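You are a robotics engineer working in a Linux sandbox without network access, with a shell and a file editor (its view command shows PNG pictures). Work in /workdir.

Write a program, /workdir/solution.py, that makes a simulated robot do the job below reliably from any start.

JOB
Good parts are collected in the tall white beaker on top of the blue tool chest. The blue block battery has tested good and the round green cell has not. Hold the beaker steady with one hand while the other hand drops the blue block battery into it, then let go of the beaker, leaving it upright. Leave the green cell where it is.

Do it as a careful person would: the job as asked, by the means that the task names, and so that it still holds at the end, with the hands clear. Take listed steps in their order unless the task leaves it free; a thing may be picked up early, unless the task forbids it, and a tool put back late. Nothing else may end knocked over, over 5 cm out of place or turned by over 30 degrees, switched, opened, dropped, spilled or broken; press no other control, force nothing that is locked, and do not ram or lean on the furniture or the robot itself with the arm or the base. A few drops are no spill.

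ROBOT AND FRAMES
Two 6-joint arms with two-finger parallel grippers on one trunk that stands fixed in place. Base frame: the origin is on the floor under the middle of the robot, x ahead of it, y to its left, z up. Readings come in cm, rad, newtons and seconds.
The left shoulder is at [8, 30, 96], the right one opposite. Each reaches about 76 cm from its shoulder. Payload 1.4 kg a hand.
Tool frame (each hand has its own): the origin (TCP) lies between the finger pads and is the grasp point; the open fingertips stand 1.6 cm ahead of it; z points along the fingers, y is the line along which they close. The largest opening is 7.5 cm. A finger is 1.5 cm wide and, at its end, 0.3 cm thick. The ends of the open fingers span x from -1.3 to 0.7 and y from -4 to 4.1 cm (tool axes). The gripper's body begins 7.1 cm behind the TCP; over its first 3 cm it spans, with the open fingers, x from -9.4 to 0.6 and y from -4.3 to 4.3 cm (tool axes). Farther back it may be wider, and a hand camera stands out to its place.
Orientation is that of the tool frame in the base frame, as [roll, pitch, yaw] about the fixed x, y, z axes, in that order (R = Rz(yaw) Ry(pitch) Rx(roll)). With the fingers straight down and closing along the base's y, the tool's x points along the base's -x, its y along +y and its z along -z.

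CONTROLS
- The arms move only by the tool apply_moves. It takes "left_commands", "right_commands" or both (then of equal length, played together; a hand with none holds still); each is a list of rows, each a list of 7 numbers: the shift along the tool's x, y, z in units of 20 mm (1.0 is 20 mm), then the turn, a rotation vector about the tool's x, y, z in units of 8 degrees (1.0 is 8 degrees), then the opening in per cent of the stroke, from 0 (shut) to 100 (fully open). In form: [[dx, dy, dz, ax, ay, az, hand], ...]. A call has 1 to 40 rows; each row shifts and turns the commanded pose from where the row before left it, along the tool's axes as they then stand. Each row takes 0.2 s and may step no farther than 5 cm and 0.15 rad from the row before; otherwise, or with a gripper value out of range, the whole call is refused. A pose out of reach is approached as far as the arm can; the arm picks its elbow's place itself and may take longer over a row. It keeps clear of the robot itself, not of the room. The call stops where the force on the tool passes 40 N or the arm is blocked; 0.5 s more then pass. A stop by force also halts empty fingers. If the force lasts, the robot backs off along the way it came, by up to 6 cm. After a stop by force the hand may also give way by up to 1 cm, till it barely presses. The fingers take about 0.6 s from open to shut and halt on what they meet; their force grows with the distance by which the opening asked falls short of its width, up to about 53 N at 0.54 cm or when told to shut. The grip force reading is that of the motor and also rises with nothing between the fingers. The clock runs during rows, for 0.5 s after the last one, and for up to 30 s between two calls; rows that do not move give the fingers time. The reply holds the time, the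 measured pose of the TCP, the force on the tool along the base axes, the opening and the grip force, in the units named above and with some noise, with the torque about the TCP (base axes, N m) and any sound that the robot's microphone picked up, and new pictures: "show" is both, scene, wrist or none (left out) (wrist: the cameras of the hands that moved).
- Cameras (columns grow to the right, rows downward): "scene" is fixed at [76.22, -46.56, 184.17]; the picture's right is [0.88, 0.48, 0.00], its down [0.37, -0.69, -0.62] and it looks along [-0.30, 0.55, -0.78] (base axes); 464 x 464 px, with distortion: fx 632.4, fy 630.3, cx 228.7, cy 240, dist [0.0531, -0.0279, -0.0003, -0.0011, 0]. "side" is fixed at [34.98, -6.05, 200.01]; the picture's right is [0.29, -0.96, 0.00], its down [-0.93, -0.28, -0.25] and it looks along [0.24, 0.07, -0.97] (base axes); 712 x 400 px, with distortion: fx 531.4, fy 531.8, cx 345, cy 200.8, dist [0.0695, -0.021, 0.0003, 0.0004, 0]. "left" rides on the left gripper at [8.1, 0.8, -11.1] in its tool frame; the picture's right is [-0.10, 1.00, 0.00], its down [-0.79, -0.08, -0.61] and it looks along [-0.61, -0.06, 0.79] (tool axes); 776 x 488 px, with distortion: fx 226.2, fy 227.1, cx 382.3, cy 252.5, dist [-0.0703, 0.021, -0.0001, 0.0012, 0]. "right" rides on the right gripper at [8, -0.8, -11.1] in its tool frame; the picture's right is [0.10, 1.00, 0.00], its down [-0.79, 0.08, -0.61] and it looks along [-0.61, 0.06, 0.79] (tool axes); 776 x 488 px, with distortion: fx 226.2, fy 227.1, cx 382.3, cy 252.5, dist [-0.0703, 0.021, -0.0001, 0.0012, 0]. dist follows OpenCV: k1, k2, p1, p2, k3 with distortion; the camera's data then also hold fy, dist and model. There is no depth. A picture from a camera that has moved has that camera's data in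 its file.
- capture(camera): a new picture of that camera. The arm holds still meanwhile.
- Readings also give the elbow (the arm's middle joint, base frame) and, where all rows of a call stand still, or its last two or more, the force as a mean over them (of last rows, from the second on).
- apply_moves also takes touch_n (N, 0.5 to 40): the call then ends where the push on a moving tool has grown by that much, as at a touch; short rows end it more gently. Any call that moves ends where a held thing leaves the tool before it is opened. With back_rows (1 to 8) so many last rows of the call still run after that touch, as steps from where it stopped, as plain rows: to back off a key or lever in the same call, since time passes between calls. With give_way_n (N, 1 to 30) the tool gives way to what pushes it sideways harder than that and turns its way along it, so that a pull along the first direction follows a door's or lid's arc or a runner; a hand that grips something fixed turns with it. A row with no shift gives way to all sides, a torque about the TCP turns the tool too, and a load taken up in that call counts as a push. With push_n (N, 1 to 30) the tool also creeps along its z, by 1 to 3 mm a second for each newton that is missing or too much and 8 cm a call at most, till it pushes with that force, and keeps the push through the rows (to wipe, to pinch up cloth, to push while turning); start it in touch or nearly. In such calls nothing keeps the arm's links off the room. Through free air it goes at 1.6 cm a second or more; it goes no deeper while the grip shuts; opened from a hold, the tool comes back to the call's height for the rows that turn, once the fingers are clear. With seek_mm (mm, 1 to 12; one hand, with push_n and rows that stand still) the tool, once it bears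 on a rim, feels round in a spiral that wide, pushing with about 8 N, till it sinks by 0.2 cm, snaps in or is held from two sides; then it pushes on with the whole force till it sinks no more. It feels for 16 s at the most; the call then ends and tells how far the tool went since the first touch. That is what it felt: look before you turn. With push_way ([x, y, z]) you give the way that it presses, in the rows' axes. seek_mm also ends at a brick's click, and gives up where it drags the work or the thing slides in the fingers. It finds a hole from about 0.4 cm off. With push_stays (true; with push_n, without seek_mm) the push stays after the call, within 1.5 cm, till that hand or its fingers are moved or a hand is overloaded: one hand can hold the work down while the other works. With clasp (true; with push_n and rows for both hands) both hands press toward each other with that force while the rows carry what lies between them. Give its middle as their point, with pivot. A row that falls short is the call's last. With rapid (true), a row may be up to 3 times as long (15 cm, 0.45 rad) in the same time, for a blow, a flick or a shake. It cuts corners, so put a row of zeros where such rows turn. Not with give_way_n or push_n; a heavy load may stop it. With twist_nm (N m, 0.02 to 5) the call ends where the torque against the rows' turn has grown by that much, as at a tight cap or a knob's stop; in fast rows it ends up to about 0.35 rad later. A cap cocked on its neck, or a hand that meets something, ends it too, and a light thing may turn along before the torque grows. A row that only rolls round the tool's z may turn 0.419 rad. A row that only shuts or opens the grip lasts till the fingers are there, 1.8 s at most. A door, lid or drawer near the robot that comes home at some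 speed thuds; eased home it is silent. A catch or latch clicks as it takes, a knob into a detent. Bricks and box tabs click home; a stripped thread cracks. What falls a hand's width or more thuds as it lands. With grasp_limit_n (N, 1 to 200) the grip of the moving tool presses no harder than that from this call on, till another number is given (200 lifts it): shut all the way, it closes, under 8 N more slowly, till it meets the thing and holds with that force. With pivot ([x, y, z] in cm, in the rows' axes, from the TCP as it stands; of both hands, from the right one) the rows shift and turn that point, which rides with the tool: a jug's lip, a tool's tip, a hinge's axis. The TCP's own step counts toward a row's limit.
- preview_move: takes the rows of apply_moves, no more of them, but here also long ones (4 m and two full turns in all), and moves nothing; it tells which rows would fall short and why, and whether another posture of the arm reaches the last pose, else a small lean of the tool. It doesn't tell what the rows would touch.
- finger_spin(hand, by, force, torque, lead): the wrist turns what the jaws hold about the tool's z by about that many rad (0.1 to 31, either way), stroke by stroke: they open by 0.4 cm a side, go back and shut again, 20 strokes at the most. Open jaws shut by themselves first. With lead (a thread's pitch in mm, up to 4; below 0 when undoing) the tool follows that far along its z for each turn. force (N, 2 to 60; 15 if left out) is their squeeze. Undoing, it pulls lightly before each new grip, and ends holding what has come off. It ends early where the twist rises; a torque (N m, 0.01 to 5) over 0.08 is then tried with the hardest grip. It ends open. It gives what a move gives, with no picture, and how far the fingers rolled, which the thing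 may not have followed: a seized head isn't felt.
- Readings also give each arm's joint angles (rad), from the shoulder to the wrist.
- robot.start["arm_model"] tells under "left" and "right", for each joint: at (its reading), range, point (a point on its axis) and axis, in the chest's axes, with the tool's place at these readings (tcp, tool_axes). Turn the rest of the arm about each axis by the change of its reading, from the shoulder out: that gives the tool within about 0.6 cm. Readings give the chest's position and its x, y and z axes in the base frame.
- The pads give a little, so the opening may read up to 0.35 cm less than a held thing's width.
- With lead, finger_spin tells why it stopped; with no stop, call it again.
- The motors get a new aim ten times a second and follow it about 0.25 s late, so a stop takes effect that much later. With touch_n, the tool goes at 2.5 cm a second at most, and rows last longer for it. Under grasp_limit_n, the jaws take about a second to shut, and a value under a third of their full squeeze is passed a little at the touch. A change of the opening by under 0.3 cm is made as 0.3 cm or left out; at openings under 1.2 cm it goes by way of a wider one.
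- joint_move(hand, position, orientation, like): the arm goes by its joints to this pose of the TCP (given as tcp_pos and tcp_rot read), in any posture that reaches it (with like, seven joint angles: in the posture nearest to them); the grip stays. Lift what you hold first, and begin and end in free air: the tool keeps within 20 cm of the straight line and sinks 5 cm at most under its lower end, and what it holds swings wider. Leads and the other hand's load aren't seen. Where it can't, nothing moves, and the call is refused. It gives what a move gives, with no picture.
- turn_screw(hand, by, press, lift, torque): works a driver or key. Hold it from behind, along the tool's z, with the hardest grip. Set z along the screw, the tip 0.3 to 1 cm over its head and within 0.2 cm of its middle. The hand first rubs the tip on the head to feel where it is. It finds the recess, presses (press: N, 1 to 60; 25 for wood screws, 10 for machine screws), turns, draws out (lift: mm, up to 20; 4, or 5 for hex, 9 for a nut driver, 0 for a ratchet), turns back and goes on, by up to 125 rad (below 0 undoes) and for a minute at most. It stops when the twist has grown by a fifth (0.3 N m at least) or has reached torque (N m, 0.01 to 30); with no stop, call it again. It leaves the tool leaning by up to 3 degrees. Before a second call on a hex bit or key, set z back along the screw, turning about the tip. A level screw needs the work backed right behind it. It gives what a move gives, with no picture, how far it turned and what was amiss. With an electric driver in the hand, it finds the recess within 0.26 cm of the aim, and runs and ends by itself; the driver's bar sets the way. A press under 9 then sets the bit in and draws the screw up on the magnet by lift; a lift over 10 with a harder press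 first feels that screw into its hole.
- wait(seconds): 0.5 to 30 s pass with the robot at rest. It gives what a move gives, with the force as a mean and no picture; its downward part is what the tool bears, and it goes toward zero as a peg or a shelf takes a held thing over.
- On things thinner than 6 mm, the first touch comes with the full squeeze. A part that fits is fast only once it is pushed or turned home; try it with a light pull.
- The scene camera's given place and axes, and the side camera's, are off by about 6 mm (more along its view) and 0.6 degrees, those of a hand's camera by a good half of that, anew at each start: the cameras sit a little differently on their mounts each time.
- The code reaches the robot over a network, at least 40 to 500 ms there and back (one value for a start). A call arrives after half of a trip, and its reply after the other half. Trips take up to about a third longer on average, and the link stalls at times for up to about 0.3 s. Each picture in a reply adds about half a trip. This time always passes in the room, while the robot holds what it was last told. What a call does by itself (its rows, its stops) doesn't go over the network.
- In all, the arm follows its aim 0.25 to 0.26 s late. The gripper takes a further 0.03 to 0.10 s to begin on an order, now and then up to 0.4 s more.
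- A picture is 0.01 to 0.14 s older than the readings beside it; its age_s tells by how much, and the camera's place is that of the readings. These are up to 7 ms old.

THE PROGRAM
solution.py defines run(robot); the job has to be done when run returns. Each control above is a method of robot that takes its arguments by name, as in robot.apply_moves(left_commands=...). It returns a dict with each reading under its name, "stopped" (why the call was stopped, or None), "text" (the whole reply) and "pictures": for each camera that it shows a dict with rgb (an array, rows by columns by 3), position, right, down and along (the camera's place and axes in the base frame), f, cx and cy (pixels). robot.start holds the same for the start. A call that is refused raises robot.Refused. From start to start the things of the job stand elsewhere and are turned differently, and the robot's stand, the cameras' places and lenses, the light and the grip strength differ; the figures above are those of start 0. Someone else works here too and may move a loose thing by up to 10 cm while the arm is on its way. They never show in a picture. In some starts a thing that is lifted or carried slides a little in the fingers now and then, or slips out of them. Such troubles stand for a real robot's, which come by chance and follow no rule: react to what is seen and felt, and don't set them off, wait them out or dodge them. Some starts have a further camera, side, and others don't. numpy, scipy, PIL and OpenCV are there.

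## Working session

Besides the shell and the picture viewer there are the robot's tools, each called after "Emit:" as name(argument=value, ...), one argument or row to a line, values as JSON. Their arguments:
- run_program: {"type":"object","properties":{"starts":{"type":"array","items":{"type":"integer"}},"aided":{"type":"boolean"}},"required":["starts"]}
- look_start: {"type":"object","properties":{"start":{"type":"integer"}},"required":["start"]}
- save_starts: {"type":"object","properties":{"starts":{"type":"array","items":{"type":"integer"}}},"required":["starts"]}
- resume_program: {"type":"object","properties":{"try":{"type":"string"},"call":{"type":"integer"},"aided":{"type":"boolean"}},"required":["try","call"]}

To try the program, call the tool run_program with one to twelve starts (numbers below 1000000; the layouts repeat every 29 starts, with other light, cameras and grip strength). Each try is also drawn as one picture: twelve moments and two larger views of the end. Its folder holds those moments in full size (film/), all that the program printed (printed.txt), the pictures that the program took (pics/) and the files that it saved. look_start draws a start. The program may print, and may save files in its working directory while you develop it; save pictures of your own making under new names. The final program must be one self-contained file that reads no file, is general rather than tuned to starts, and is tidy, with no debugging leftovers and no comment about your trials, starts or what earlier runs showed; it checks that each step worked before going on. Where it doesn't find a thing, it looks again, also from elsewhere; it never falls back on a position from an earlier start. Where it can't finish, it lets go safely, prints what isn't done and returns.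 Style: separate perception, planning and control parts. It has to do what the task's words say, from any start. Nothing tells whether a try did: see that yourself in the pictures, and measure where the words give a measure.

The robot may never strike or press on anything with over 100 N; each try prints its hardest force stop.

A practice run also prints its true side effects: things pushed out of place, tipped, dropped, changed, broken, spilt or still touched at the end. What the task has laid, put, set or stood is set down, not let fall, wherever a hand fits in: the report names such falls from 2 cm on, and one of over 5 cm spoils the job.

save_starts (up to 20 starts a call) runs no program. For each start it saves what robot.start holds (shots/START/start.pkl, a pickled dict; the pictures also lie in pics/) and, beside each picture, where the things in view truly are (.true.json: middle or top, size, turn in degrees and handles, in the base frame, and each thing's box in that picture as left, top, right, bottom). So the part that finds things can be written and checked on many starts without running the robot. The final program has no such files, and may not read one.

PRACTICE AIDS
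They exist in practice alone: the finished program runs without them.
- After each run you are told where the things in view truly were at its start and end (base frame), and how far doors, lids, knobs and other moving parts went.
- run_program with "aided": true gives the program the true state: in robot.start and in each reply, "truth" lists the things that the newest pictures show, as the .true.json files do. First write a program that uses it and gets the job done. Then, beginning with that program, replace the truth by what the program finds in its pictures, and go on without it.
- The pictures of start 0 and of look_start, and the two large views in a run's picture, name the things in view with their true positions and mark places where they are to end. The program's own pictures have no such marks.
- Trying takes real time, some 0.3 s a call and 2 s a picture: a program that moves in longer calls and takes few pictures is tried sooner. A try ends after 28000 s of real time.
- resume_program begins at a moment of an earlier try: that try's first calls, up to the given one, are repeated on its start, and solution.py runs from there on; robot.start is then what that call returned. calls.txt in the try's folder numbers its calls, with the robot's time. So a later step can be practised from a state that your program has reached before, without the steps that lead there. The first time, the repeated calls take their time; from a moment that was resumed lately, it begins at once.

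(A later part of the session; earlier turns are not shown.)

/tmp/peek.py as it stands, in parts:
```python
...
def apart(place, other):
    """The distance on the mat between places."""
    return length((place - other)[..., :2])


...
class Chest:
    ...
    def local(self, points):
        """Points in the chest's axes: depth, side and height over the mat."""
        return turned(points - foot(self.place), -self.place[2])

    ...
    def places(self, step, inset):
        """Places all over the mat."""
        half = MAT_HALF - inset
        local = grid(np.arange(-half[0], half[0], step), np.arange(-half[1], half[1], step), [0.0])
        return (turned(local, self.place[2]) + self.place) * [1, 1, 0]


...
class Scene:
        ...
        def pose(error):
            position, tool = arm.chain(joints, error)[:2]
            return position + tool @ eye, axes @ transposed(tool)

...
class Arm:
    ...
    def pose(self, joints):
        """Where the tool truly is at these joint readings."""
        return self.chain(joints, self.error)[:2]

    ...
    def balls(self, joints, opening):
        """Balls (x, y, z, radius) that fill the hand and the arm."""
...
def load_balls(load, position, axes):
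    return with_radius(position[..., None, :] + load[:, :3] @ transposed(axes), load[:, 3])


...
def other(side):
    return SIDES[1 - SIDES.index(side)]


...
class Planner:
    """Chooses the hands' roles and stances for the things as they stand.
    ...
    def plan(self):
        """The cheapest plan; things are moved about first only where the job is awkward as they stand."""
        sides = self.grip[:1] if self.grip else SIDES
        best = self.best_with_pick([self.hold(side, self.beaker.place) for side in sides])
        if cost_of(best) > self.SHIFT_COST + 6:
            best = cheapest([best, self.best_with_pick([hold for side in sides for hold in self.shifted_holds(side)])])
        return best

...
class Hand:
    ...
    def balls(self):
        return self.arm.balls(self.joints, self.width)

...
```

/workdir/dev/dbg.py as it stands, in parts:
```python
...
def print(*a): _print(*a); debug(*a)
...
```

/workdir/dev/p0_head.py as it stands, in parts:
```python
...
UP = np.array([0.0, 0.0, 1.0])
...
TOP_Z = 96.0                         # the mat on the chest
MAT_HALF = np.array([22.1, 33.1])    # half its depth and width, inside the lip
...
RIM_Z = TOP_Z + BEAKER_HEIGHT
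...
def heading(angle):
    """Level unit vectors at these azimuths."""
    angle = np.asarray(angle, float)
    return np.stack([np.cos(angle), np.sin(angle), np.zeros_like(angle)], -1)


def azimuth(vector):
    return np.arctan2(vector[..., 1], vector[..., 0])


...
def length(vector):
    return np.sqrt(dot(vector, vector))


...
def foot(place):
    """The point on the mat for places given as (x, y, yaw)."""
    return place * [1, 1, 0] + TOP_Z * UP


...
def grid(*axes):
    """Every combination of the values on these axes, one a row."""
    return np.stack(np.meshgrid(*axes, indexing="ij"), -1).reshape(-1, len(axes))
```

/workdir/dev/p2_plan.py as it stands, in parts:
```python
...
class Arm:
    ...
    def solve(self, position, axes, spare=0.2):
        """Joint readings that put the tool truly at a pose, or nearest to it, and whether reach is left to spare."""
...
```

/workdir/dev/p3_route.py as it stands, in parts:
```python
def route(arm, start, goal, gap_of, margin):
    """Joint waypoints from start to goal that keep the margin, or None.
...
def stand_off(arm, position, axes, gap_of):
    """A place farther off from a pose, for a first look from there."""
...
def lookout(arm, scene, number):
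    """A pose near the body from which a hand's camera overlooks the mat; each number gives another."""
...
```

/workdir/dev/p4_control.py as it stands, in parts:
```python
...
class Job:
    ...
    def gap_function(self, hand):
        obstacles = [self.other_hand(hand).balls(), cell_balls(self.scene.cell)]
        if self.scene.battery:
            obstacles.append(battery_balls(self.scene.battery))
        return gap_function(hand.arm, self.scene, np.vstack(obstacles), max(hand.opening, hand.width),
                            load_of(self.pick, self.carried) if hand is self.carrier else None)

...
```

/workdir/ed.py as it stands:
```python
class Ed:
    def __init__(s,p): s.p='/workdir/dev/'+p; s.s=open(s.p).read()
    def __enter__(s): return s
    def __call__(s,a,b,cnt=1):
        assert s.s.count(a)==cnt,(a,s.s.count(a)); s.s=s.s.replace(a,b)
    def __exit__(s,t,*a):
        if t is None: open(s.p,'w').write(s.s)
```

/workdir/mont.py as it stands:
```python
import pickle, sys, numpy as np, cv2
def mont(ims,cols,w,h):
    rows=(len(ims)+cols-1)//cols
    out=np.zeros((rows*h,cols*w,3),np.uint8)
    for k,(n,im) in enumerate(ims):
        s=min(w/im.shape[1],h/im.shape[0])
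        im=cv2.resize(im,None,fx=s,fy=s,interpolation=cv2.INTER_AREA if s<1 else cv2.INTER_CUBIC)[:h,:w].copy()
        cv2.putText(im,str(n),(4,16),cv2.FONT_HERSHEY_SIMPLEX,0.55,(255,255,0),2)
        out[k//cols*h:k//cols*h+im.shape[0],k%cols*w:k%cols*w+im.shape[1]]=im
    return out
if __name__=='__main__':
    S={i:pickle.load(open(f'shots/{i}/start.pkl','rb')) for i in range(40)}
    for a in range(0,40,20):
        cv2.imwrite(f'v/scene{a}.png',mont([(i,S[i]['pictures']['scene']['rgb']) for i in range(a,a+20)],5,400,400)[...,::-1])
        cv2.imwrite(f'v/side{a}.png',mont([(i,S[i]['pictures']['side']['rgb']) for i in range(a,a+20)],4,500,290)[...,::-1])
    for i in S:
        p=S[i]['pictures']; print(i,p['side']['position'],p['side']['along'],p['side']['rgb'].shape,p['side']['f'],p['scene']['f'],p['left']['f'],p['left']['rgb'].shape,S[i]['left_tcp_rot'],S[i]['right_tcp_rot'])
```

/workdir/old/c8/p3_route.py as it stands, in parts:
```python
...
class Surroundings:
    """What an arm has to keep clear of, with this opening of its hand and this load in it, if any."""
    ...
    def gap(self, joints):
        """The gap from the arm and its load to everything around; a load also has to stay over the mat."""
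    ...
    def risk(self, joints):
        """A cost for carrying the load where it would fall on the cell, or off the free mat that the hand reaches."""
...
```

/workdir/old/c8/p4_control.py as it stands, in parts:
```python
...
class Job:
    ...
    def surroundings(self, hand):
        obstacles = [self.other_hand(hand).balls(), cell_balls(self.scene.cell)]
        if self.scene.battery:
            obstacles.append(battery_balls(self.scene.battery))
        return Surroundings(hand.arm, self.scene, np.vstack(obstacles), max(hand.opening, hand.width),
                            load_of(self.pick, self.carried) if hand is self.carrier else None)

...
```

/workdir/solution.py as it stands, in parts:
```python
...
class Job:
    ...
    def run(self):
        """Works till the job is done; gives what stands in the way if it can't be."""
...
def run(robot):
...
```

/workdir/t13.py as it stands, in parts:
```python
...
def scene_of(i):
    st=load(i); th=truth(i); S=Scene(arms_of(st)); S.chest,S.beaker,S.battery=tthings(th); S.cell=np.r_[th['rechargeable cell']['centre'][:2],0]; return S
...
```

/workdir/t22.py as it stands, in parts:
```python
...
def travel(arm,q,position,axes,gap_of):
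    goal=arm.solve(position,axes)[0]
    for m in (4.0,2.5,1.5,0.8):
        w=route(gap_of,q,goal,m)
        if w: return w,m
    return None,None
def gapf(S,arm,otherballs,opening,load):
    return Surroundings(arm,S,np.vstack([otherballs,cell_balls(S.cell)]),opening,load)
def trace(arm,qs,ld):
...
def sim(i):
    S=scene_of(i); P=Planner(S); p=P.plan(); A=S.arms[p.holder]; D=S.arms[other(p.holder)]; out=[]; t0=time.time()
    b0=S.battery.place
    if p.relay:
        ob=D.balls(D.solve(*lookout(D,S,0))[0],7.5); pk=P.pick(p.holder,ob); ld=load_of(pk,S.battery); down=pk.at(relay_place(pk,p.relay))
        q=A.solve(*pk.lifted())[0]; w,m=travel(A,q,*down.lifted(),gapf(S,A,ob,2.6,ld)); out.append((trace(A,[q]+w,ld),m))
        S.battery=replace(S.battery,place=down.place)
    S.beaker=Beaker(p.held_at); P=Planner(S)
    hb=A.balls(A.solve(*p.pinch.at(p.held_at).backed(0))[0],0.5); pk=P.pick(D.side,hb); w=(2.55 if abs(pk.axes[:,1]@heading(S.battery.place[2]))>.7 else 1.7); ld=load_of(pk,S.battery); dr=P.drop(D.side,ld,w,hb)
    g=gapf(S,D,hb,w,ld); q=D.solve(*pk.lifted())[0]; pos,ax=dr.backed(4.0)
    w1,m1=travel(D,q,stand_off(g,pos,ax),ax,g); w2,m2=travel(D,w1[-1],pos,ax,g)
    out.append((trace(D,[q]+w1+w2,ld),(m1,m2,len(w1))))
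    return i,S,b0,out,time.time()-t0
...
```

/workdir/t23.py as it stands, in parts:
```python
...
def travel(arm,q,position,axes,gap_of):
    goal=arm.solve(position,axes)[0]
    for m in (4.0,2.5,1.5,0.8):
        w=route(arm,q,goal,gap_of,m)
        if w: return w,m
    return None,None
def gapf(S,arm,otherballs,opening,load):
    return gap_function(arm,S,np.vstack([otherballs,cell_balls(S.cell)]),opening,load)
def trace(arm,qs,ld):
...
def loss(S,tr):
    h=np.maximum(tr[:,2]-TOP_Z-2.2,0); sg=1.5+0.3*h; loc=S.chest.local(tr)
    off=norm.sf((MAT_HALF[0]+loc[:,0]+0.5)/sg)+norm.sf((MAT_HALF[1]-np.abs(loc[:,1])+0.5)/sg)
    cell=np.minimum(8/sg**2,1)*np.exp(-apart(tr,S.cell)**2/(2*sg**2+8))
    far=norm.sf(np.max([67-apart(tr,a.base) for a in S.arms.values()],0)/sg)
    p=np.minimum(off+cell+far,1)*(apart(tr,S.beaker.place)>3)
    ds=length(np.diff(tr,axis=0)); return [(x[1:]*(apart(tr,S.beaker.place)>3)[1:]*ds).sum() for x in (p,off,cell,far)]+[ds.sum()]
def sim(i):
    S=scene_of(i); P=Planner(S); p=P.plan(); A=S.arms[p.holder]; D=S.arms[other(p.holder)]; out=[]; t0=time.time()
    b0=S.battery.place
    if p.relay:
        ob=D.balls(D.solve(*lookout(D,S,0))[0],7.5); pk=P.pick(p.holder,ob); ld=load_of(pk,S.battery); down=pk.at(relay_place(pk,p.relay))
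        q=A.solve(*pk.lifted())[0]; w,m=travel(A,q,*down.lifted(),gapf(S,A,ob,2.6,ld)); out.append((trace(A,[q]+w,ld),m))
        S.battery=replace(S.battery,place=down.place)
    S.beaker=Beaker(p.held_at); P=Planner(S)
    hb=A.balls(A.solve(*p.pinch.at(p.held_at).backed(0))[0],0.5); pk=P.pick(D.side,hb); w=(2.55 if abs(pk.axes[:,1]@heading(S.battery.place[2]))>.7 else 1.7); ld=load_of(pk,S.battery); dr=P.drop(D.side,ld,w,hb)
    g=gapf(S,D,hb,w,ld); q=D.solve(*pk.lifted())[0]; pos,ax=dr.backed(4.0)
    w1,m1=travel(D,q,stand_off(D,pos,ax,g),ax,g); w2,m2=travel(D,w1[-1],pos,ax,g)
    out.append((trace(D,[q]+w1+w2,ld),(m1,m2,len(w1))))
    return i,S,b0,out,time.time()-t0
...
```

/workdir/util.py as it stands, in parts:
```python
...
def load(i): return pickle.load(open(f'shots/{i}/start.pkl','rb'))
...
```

```bash
cd /workdir && cat > t24.py <<'EOF'
# lower bound: best low-across / up / over path, ignoring the hand's own clearances
from t23 import *
def best(i):
    _,S,b0,out,_=sim(i); tr=out[-1][0]; now=loss(S,tr); a,b=tr[0],tr[-1]; res=[]
    D=min(S.arms.values(),key=lambda arm:0 if arm.side==other(Planner(scene_of(i)).plan().holder) else 1)
    for c in S.chest.places(1.0,2):
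        if apart(c,S.beaker.place)<8.5 or apart(c,D.base)>max(64,apart(a,D.base)) or apart(c,S.beaker.place)>25: continue
        pts=[a,np.r_[c[:2],a[2]],np.r_[c[:2],b[2]],b]; t=np.vstack([np.linspace(p,q,20) for p,q in zip(pts,pts[1:])])
        if apart(t[:20],S.beaker.place).min()<min(8,apart(a,S.beaker.place))-0.1: continue
        res.append(loss(S,t))
    r=min(res); return i,now[0],now[4],r[0],r[4]
from multiprocessing import Pool
R=np.array(Pool(2).map(best,range(29))); print(R.round(1)); print('now',R[:,1].mean(),(R[:,1]/R[:,2]).mean(),'bound',R[:,3].mean(),(R[:,3]/R[:,4]).mean())
EOF
timeout 550 python3 t24.py
```

```text
[[ 0.   7.1 29.3  3.2 24.4]
 [ 1.   5.8 27.2  2.3 25.6]
 [ 2.   4.9 28.1  2.3 25.2]
 [ 3.  12.2 28.6  2.9 28.2]
 [ 4.   6.2 32.2  1.9 22.1]
 [ 5.   9.2 31.9  3.3 23.8]
 [ 6.   9.3 35.   2.  30.8]
 [ 7.   2.7 29.1  0.6 24.2]
 [ 8.   7.1 35.7  1.2 30. ]
 [ 9.  15.  31.6  8.9 22.9]
 [10.   8.2 31.3  4.3 27.1]
 [11.   8.  32.2  2.4 27.3]
 [12.   2.9 30.8  0.6 37.9]
 [13.   5.6 31.6  2.2 21. ]
 [14.  11.2 27.9  9.1 28.5]
 [15.   7.8 28.8  7.7 29.8]
 [16.  15.2 40.4  6.1 25.4]
 [17.   6.  29.1  1.1 28.2]
 [18.   5.1 31.5  0.8 25.5]
 [19.   4.8 30.1  1.9 23.1]
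 [20.   6.3 28.2  1.9 28.6]
 [21.   3.3 27.4  1.3 25.6]
 [22.   5.  30.9  1.4 28.1]
 [23.   7.5 29.6  1.1 32.1]
 [24.   3.9 31.7  0.9 44.2]
 [25.   6.2 31.4  2.  25.7]
 [26.  12.3 26.6 10.2 25.6]
 [27.   9.8 35.4  6.5 29.8]
 [28.   9.6 31.5  6.2 29.5]]
now 7.51620805286621 0.2428875942772231 bound 3.3116411812584543 0.12454498312860994
```

```bash
cd /workdir && mkdir -p old/c8b && cp dev/*.py old/c8b/ && cp old/c8/p3_route.py old/c8/p2_plan.py dev/ && cat > /tmp/e.py <<'EOF'
import sys; sys.path.insert(0,'/workdir')
from ed import Ed
with Ed('p4_control.py') as r:
    r("def gap_function(self, hand):", "def surroundings(self, hand):")
    r("return gap_function(hand.arm,", "return Surroundings(hand.arm,")
    r("goal, gap_of = hand.arm.solve(position + hand.trim, axes)[0], self.gap_function(hand)", "goal, around = hand.arm.solve(position + hand.trim, axes)[0], self.surroundings(hand)")
    r("route(hand.arm, hand.goal, goal, gap_of, margin)", "route(around, hand.goal, goal, margin)")
    r("stand_off(hand.arm, position, axes, self.gap_function(hand))", "stand_off(self.surroundings(hand), position, axes)")
EOF
python3 /tmp/e.py; sed -n 1,105p dev/p3_route.py; head -12 dev/p0_head.py
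```

```text
@dataclass
class Surroundings:
    """What an arm has to keep clear of, with this opening of its hand and this load in it, if any."""
    arm: Arm
    scene: Scene
    obstacles: np.ndarray
    opening: float
    load: np.ndarray = None

    def gap(self, joints):
        """The gap from the arm and its load to everything around; a load also has to stay over the mat."""
        balls, chest = self.arm.balls(joints, self.opening), self.scene.chest
        gaps = [room_gap(balls, chest)]
        if self.load is not None:
            held = load_balls(self.load + [0, 0, 0, 0.3], *self.arm.pose(joints))
            gaps += [furniture_gap(held, chest) + 1.5, inside_mat(held[..., :3].mean(-2), chest) + 1]
            balls = np.concatenate([balls, held], -2)
        gaps.append(ball_gap(balls, self.obstacles))
        if self.scene.beaker:
            gaps.append(beaker_gap(balls, self.scene.beaker))
        else:
            above = box_distance(chest.local(balls[..., :3]), (*-MAT_HALF, 0), (*MAT_HALF, BEAKER_HEIGHT))
            gaps.append((above - balls[..., 3]).min(-1))
        return np.min(gaps, axis=0)

    def risk(self, joints):
        """A cost for carrying the load where it would fall on the cell, or off the free mat that the hand reaches."""
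        if self.load is None:
            return np.zeros(len(joints))
        middle, chest = load_balls(self.load, *self.arm.pose(joints))[..., :3].mean(-2), self.scene.chest
        free = np.min([inside_mat(middle, chest), STORED_FROM + 1 - chest.local(middle)[..., 0],
                       FARTHEST_PICK - apart(middle, self.arm.base)], axis=0)
        to_cell = np.inf if self.scene.cell is None else apart(middle, self.scene.cell)
        return 8 * shortfall(free, 5) + 20 * shortfall(to_cell, 16)


def inside_mat(points, chest):
    """How far inside the mat's edge these points lie, seen from above."""
    return (MAT_HALF - np.abs(chest.local(points)[..., :2])).min(-1)


def overhead(arm, ends, random, count=300):
    """Random postures that put the tool above the straight line between its places in two postures."""
    (first, last), shares = arm.pose(ends)[0], random.uniform(-0.4, 1.4, (2, count, 1)).clip(0, 1)
    positions = first + shares[0] * (last - first) + random.normal(0, 2, (count, 3))
    positions[:, 2] = random.uniform(positions[:, 2], max(first[2], last[2], RIM_Z) + 12)
    return arm.solve(positions, arm.pose(ends[0] + shares[1] * (ends[1] - ends[0]))[1])[0]


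def route(around, start, goal, margin):
    """Joint waypoints from start to goal that keep the margin, or None; close to either end less will do."""
    arm, ends = around.arm, np.array([start, goal])
    end_gaps, end_points = around.gap(ends), arm.balls(ends, 0.0)[:, ::6, :3]

    def is_free(joints):
        points = arm.balls(joints, 0.0)[:, None, ::6, :3]
        travel = length(points - end_points).mean(-1)
        return around.gap(joints) >= np.minimum(margin, (end_gaps - 0.3 + 0.15 * travel).min(1))

    def leg_is_free(a, b):
        return is_free(np.linspace(a, b, 3 + int(length((b - a) * levers) / 1.2))).all()

    def free_among(samples):
        samples = samples[arm.solve(*arm.pose(samples))[1] & (samples[:, 2] > arm.CRANK)]
        return samples[is_free(samples)]

    levers = np.array([50, 40, 35, 25, 18, 12])
    if leg_is_free(start, goal):
        return [goal]
    random = np.random.default_rng(0)
    for spread in (6, 12, 20):
        samples = (start + random.uniform(-0.1, 1.1, (500, 1)).clip(0, 1) * (goal - start)
                   + random.normal(0, spread, (500, 6)) * [1, 1.5, 1.5, 1, 0.5, 0.3] / levers)
        nodes = np.vstack([ends, free_among(overhead(arm, ends, random))[:100], free_among(samples)[:120]])
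        risk = around.risk(nodes)
        legs = length((nodes[:, None] - nodes) * levers) + 3 + risk[:, None] + risk
        checked = set()
        for _ in range(400):
            before = shortest_path(legs, directed=False, indices=1, return_predecessors=True)[1]
            if before[0] < 0:
                break
            way = [0]
            while way[-1] != 1:
                way.append(before[way[-1]])
            for a, b in zip(way, way[1:]):
                if (a, b) not in checked and not leg_is_free(nodes[a], nodes[b]):
                    legs[a, b] = legs[b, a] = np.inf
                    break
                checked.add((a, b))
            else:
                return list(nodes[way[1:]])
    return None


def stand_off(around, position, axes):
    """A place farther off from a pose, for a first look from there."""
    back, up = grid([0, 3, 6], [0, 2, 4, 6]).T
    shifts = up[:, None] * UP - back[:, None] * heading(azimuth(axes[:, 2]))
    joints, ok = around.arm.solve(position + shifts, np.broadcast_to(axes, (len(shifts), 3, 3)))
    merit = np.minimum(around.gap(joints), 3.5) - 0.25 * np.abs(length(shifts) - 6) + 0.15 * (up - around.risk(joints))
    return position + shifts[np.argmax(np.where(ok, merit, -99))]


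def lookout(arm, scene, number):
    """A pose near the body from which a hand's camera overlooks the mat; each number gives another."""
"""Hold the beaker by its rim with one hand and drop the block battery into it with the other.

Lengths are in cm and angles in rad, in the robot's base frame.
"""
import copy
from dataclasses import dataclass, replace

import cv2
import numpy as np
from scipy.sparse.csgraph import shortest_path
from scipy.spatial.transform import Rotation
```

```bash
cd /workdir && python3 - <<'EOF'
s=open('dev/p3_route.py').read()
i=s.index('    def risk(self, joints):'); j=s.index('def lookout(')
new='''    def load_middle(self, joints):
        return load_balls(self.load, *self.arm.pose(joints))[..., :3].mean(-2)

    def loss_chance(self, points):
        """A rough chance that a load that slips at these points bounces off the mat, out of reach or onto the cell."""
        scene, scatter = self.scene, 1 + 0.3 * (points[..., 2] - TOP_Z)
        in_reach = FARTHEST_PICK - np.min([apart(points, arm.base) for arm in scene.arms.values()], axis=0)
        off_cell = np.inf if scene.cell is None else apart(points, scene.cell) - 3
        return (ndtr(-inside_mat(points, scene.chest) / scatter) + ndtr(-in_reach / scatter)
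                + 0.3 * ndtr(-off_cell / scatter))

    def leg_risks(self, nodes):
        """For the leg between any two postures, the load's chance of loss summed along its way."""
        if self.load is None:
            return 0.0
        middles = self.load_middle(nodes)
        along = np.linspace(middles[:, None], middles, 11)[1::2]
        return self.loss_chance(along).mean(0) * length(middles[:, None] - middles)


def inside_mat(points, chest):
    """How far inside the mat's edge these points lie, seen from above."""
    return (MAT_HALF - np.abs(chest.local(points)[..., :2])).min(-1)


def carrying_postures(around, ends, random, count=700):
    """Random postures that hold the load over the mat between two postures, the safer ones first."""
    (first, last), shares = around.arm.pose(ends)[0], random.uniform(-0.3, 1.3, (3, count, 1)).clip(0, 1)
    positions = first + shares[0] * (last - first) + random.normal(0, 5, (count, 3))
    low, high = min(first[2], last[2]), max(first[2], last[2], RIM_Z + 8) + 2
    positions[:, 2:] = low + shares[1] * (high - low)
    joints = around.arm.solve(positions, around.arm.pose(ends[0] + shares[2] * (ends[1] - ends[0]))[1])[0]
    return joints[np.argsort(around.loss_chance(foot(positions) + 10 * UP))]


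def route(around, start, goal, margin):
    """Joint waypoints from start to goal that keep the margin, or None; close to either end less will do.

    A load is taken along where a slip would do the least harm.
    """
    arm, ends = around.arm, np.array([start, goal])
    end_gaps, end_points = around.gap(ends), arm.balls(ends, 0.0)[:, ::6, :3]

    def is_free(joints):
        points = arm.balls(joints, 0.0)[:, None, ::6, :3]
        travel = length(points - end_points).mean(-1)
        return around.gap(joints) >= np.minimum(margin, (end_gaps - 0.3 + 0.15 * travel).min(1))

    def leg_is_free(a, b):
        return is_free(np.linspace(a, b, 3 + int(length((b - a) * levers) / 1.2))).all()

    levers = np.array([50, 40, 35, 25, 18, 12])
    if around.load is None and leg_is_free(start, goal):
        return [goal]
    random = np.random.default_rng(0)
    for spread in (6, 12, 20) if around.load is None else (0, 6, 12, 20):
        if spread:
            samples = (start + random.uniform(-0.1, 1.1, (500, 1)).clip(0, 1) * (goal - start)
                       + random.normal(0, spread, (500, 6)) * [1, 1.5, 1.5, 1, 0.5, 0.3] / levers)
        else:
            samples = carrying_postures(around, ends, random)
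        samples = samples[arm.solve(*arm.pose(samples))[1] & (samples[:, 2] > arm.CRANK)]
        nodes = np.vstack([ends, samples[is_free(samples)][:150]])
        legs = length((nodes[:, None] - nodes) * levers) + 3 + 8 * around.leg_risks(nodes)
        checked = set()
        for _ in range(400):
            before = shortest_path(legs, directed=False, indices=1, return_predecessors=True)[1]
            if before[0] < 0:
                break
            way = [0]
            while way[-1] != 1:
                way.append(before[way[-1]])
            for a, b in zip(way, way[1:]):
                if (a, b) not in checked and not leg_is_free(nodes[a], nodes[b]):
                    legs[a, b] = legs[b, a] = np.inf
                    break
                checked.add((a, b))
            else:
                return list(nodes[way[1:]])
    return None


def stand_off(around, position, axes):
    """A place farther off from a pose, for a first look from there."""
    back, up = grid([0, 3, 6], [0, 2, 4, 6]).T
    shifts = up[:, None] * UP - back[:, None] * heading(azimuth(axes[:, 2]))
    joints, ok = around.arm.solve(position + shifts, np.broadcast_to(axes, (len(shifts), 3, 3)))
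    merit = np.minimum(around.gap(joints), 3.5) - 0.25 * np.abs(length(shifts) - 6) + 0.15 * up
    if around.load is not None:
        merit -= length(shifts) * around.loss_chance(around.load_middle(joints))
    return position + shifts[np.argmax(np.where(ok, merit, -99))]


'''
open('dev/p3_route.py','w').write(s[:i]+new+s[j:])
h=open('dev/p0_head.py').read()
if 'ndtr' not in h: open('dev/p0_head.py','w').write(h.replace('import Rotation\n','import Rotation\nfrom scipy.special import ndtr\n'))
t=open('t23.py').read()
t=t.replace('route(arm,q,goal,gap_of,m)','route(gap_of,q,goal,m)').replace('return gap_function(arm','return Surroundings(arm').replace('stand_off(D,pos,ax,g)','stand_off(g,pos,ax)')
t=t.replace("(m1,m2,len(w1))","(m1,m2,len(w1),len(w2),'so',(D.pose(w1[-1])[0]-pos).round(1),'gap',g.gap(w1[-1]).round(1))")
open('t25.py','w').write(t)
EOF
timeout 570 python3 t25.py "range(29)"
```

```text
0 loss 5.0 off 2.0 cell 0.1 far 2.9 len 26  | m(4.0, 4.0, 2, 1, 'so', array([-2.1, -2.1,  2. ]), 'gap', np.float64(3.6)) top 20 1.2s
1 loss 4.1 off 3.1 cell 0.1 far 0.9 len 26  | m(4.0, 4.0, 3, 1, 'so', array([-2.2, -2. ,  2. ]), 'gap', np.float64(3.6)) top 20 1.1s
2 loss 4.0 off 2.5 cell 0.1 far 1.3 len 26  | m(4.0, 4.0, 3, 1, 'so', array([-1.6, -2.5,  2. ]), 'gap', np.float64(3.6)) top 20 1.5s
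3 loss 7.2 off 7.2 cell 0.0 far 0.0 len 21  | m(4.0, 4.0, 3, 2, 'so', array([-1.5, -2.6,  0. ]), 'gap', np.float64(1.7)) top 18 1.7s
4 loss 4.5 off 4.0 cell 0.0 far 0.5 len 25  | m(4.0, 4.0, 3, 2, 'so', array([-3.4, -4.9,  2. ]), 'gap', np.float64(3.3)) top 20 0.6s
5 loss 19.1 off 15.6 cell 0.1 far 3.3 len 82  | m4.0 top 22 | m(4.0, 4.0, 3, 1, 'so', array([-2.3,  2. ,  2. ]), 'gap', np.float64(3.6)) top 22 5.2s
6 loss 5.4 off 4.9 cell 0.0 far 0.5 len 31  | m(4.0, 4.0, 3, 2, 'so', array([-3.8, -4.7,  2. ]), 'gap', np.float64(3.9)) top 20 1.3s
7 loss 1.9 off 1.6 cell 0.0 far 0.2 len 26  | m(4.0, 4.0, 2, 1, 'so', array([-1.3, -2.7,  4. ]), 'gap', np.float64(3.4)) top 22 0.7s
8 loss 4.2 off 2.5 cell 0.0 far 1.6 len 30  | m(4.0, 4.0, 2, 1, 'so', array([-1.5, -2.6,  4. ]), 'gap', np.float64(4.0)) top 22 0.8s
9 loss 33.4 off 18.7 cell 2.4 far 12.2 len 81  | m4.0 top 23 | m(4.0, 4.0, 2, 1, 'so', array([-1.9,  2.3,  2. ]), 'gap', np.float64(3.6)) top 21 4.7s
10 loss 7.2 off 3.6 cell 1.0 far 2.6 len 38  | m4.0 top 5 | m(4.0, 4.0, 3, 1, 'so', array([-3.9,  4.6,  2. ]), 'gap', np.float64(4.1)) top 21 1.9s
11 loss 4.3 off 3.8 cell 0.1 far 0.4 len 26  | m(4.0, 4.0, 3, 3, 'so', array([-1.8, -5.7,  0. ]), 'gap', np.float64(2.4)) top 19 1.1s
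12 loss 3.2 off 3.1 cell 0.0 far 0.1 len 29  | m(4.0, 4.0, 2, 1, 'so', array([-1.9, -5.7,  2. ]), 'gap', np.float64(4.3)) top 20 1.4s
13 loss 3.6 off 1.8 cell 0.0 far 1.8 len 26  | m(4.0, 4.0, 3, 1, 'so', array([-1.7, -2.5,  2. ]), 'gap', np.float64(4.0)) top 20 0.8s
14 loss 10.9 off 1.9 cell 0.0 far 9.0 len 26  | m(4.0, 4.0, 2, 1, 'so', array([-0., -0., -0.]), 'gap', np.float64(2.3)) top 20 1.1s
15 loss 6.6 off 6.6 cell 0.0 far 0.0 len 32  | m(4.0, 4.0, 3, 1, 'so', array([-1.6, -2.6,  0. ]), 'gap', np.float64(2.5)) top 22 0.8s
16 loss 10.0 off 9.7 cell 0.3 far 0.0 len 63  | m4.0 top 7 | m(1.5, 4.0, 3, 1, 'so', array([-1.7, -2.5,  4. ]), 'gap', np.float64(2.7)) top 23 4.6s
17 loss 3.9 off 3.9 cell 0.0 far 0.0 len 25  | m(4.0, 4.0, 3, 1, 'so', array([-2.7, -5.4,  2. ]), 'gap', np.float64(4.3)) top 20 1.3s
18 loss 3.2 off 3.2 cell 0.0 far 0.0 len 23  | m(4.0, 4.0, 2, 2, 'so', array([-2.2, -5.6, -0. ]), 'gap', np.float64(2.4)) top 19 1.1s
19 loss 4.2 off 2.9 cell 0.0 far 1.2 len 28  | m(4.0, 4.0, 3, 1, 'so', array([-1.9, -2.3,  2. ]), 'gap', np.float64(3.6)) top 22 1.3s
20 loss 4.9 off 4.6 cell 0.0 far 0.3 len 27  | m(4.0, 4.0, 4, 2, 'so', array([-3.7, -4.7,  2. ]), 'gap', np.float64(3.8)) top 20 1.8s
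21 loss 3.2 off 2.6 cell 0.1 far 0.5 len 28  | m(4.0, 4.0, 3, 1, 'so', array([-1.4, -2.7,  4. ]), 'gap', np.float64(3.8)) top 22 1.7s
22 loss 3.1 off 1.6 cell 0.0 far 1.5 len 27  | m(4.0, 4.0, 3, 1, 'so', array([-1.8, -2.4,  2. ]), 'gap', np.float64(3.6)) top 21 1.1s
23 loss 3.6 off 3.6 cell 0.0 far 0.0 len 25  | m(4.0, 4.0, 3, 2, 'so', array([-2.3, -5.6,  0. ]), 'gap', np.float64(2.4)) top 19 1.3s
24 loss 3.1 off 3.0 cell 0.0 far 0.1 len 34  | m(4.0, 4.0, 3, 1, 'so', array([-1.1, -2.8,  2. ]), 'gap', np.float64(3.6)) top 20 1.7s
25 loss 4.2 off 3.3 cell 0.0 far 0.9 len 28  | m(4.0, 4.0, 3, 1, 'so', array([-1.7, -2.5,  2. ]), 'gap', np.float64(3.6)) top 21 2.0s
26 loss 28.0 off 10.9 cell 0.7 far 16.3 len 73  | m4.0 top 22 | m(4.0, 4.0, 3, 1, 'so', array([ 0.,  0., -0.]), 'gap', np.float64(2.2)) top 21 3.8s
27 loss 5.9 off 5.9 cell 0.0 far 0.0 len 26  | m(4.0, 4.0, 2, 1, 'so', array([-1.7, -2.5,  2. ]), 'gap', np.float64(2.4)) top 21 0.5s
28 loss 7.5 off 2.2 cell 0.0 far 5.4 len 28  | m(4.0, 4.0, 3, 1, 'so', array([-2.3, -1.9,  2. ]), 'gap', np.float64(3.7)) top 21 1.3s
mean [ 7.22  4.84  0.18  2.2  34.01] fatal share 0.192
```

View /workdir/v/m.png

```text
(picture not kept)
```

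```bash
cd /workdir && cp old/c8b/*.py dev/ && cp old/final3.py solution.py && md5sum solution.py runs/036_start404/solution.py && python3 -m py_compile solution.py && python3 - <<'EOF'
import cv2, json, os, glob, numpy as np
from mont import mont
def crop(run,name,P,half):
    im=cv2.imread(f'runs/{run}/pics/{name}.png')
    jp=f'runs/{run}/pics/{name}.json'
    if not os.path.exists(jp): jp=f'runs/{run}/pics/000_{name.split("_")[1]}.json'
    j=json.load(open(jp))
    d=np.array(P)-j['position']; l=np.array([j['right'],j['down'],j['along']])@d
    u,v=int(j['cx']+j['f']*l[0]/l[2]),int(j['cy']+j['f']*l[1]/l[2])
    im=cv2.copyMakeBorder(im,400,400,400,400,cv2.BORDER_CONSTANT)
    return (f'{run[-3:]} {name}',im[v+400-half:v+400+half,u+400-half:u+400+half])
ims=[]
for r,P in (('036_start392',[53,34,103]),('036_start404',[46,37,103])):
    ns=sorted(os.path.basename(p)[:-4] for p in glob.glob(f'runs/{r}/pics/*_scene.png'))
    ims+=[crop(r,n,P,110) for n in ns[2:6]+ns[-1:]]
cv2.imwrite('v/m.png',mont(ims,5,320,320))
EOF
```

```text
5eca59436a23b5df807964b1a39de614  solution.py
5eca59436a23b5df807964b1a39de614  runs/036_start404/solution.py
```

View /workdir/v/m.png

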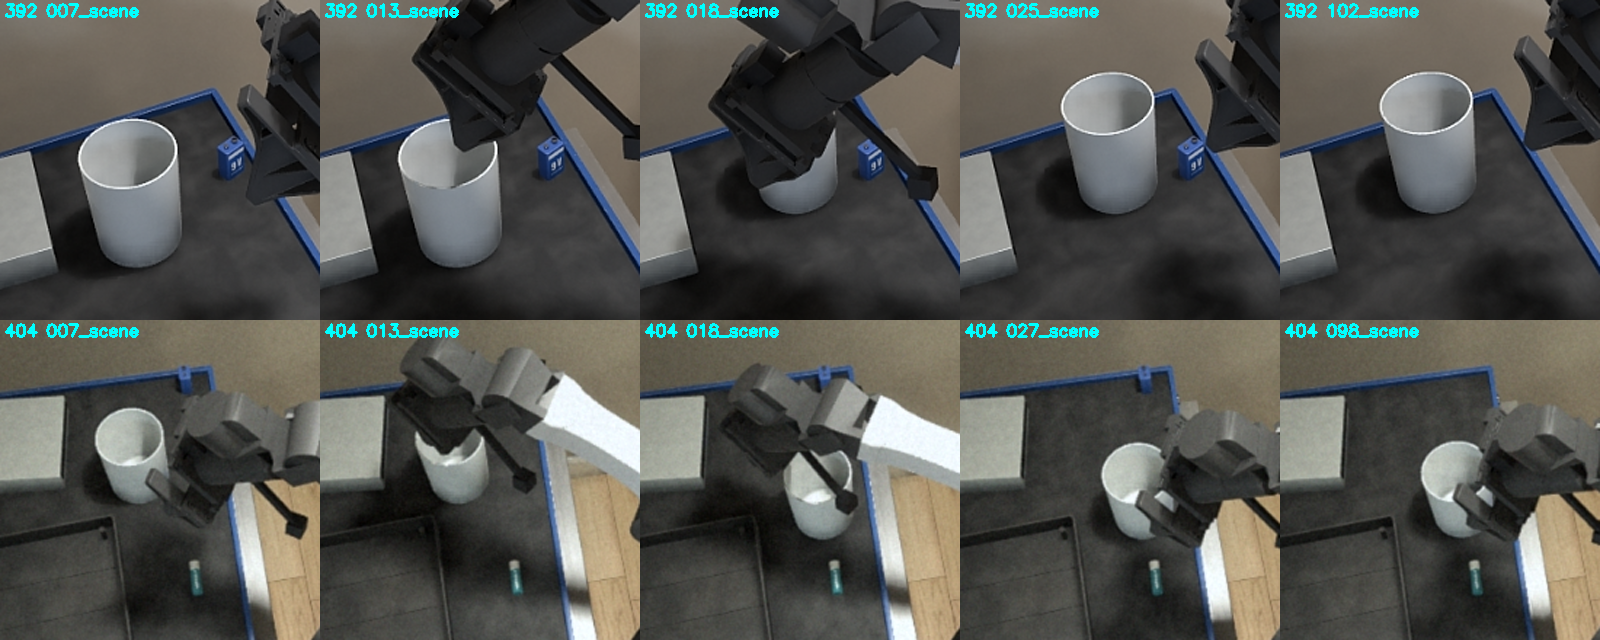

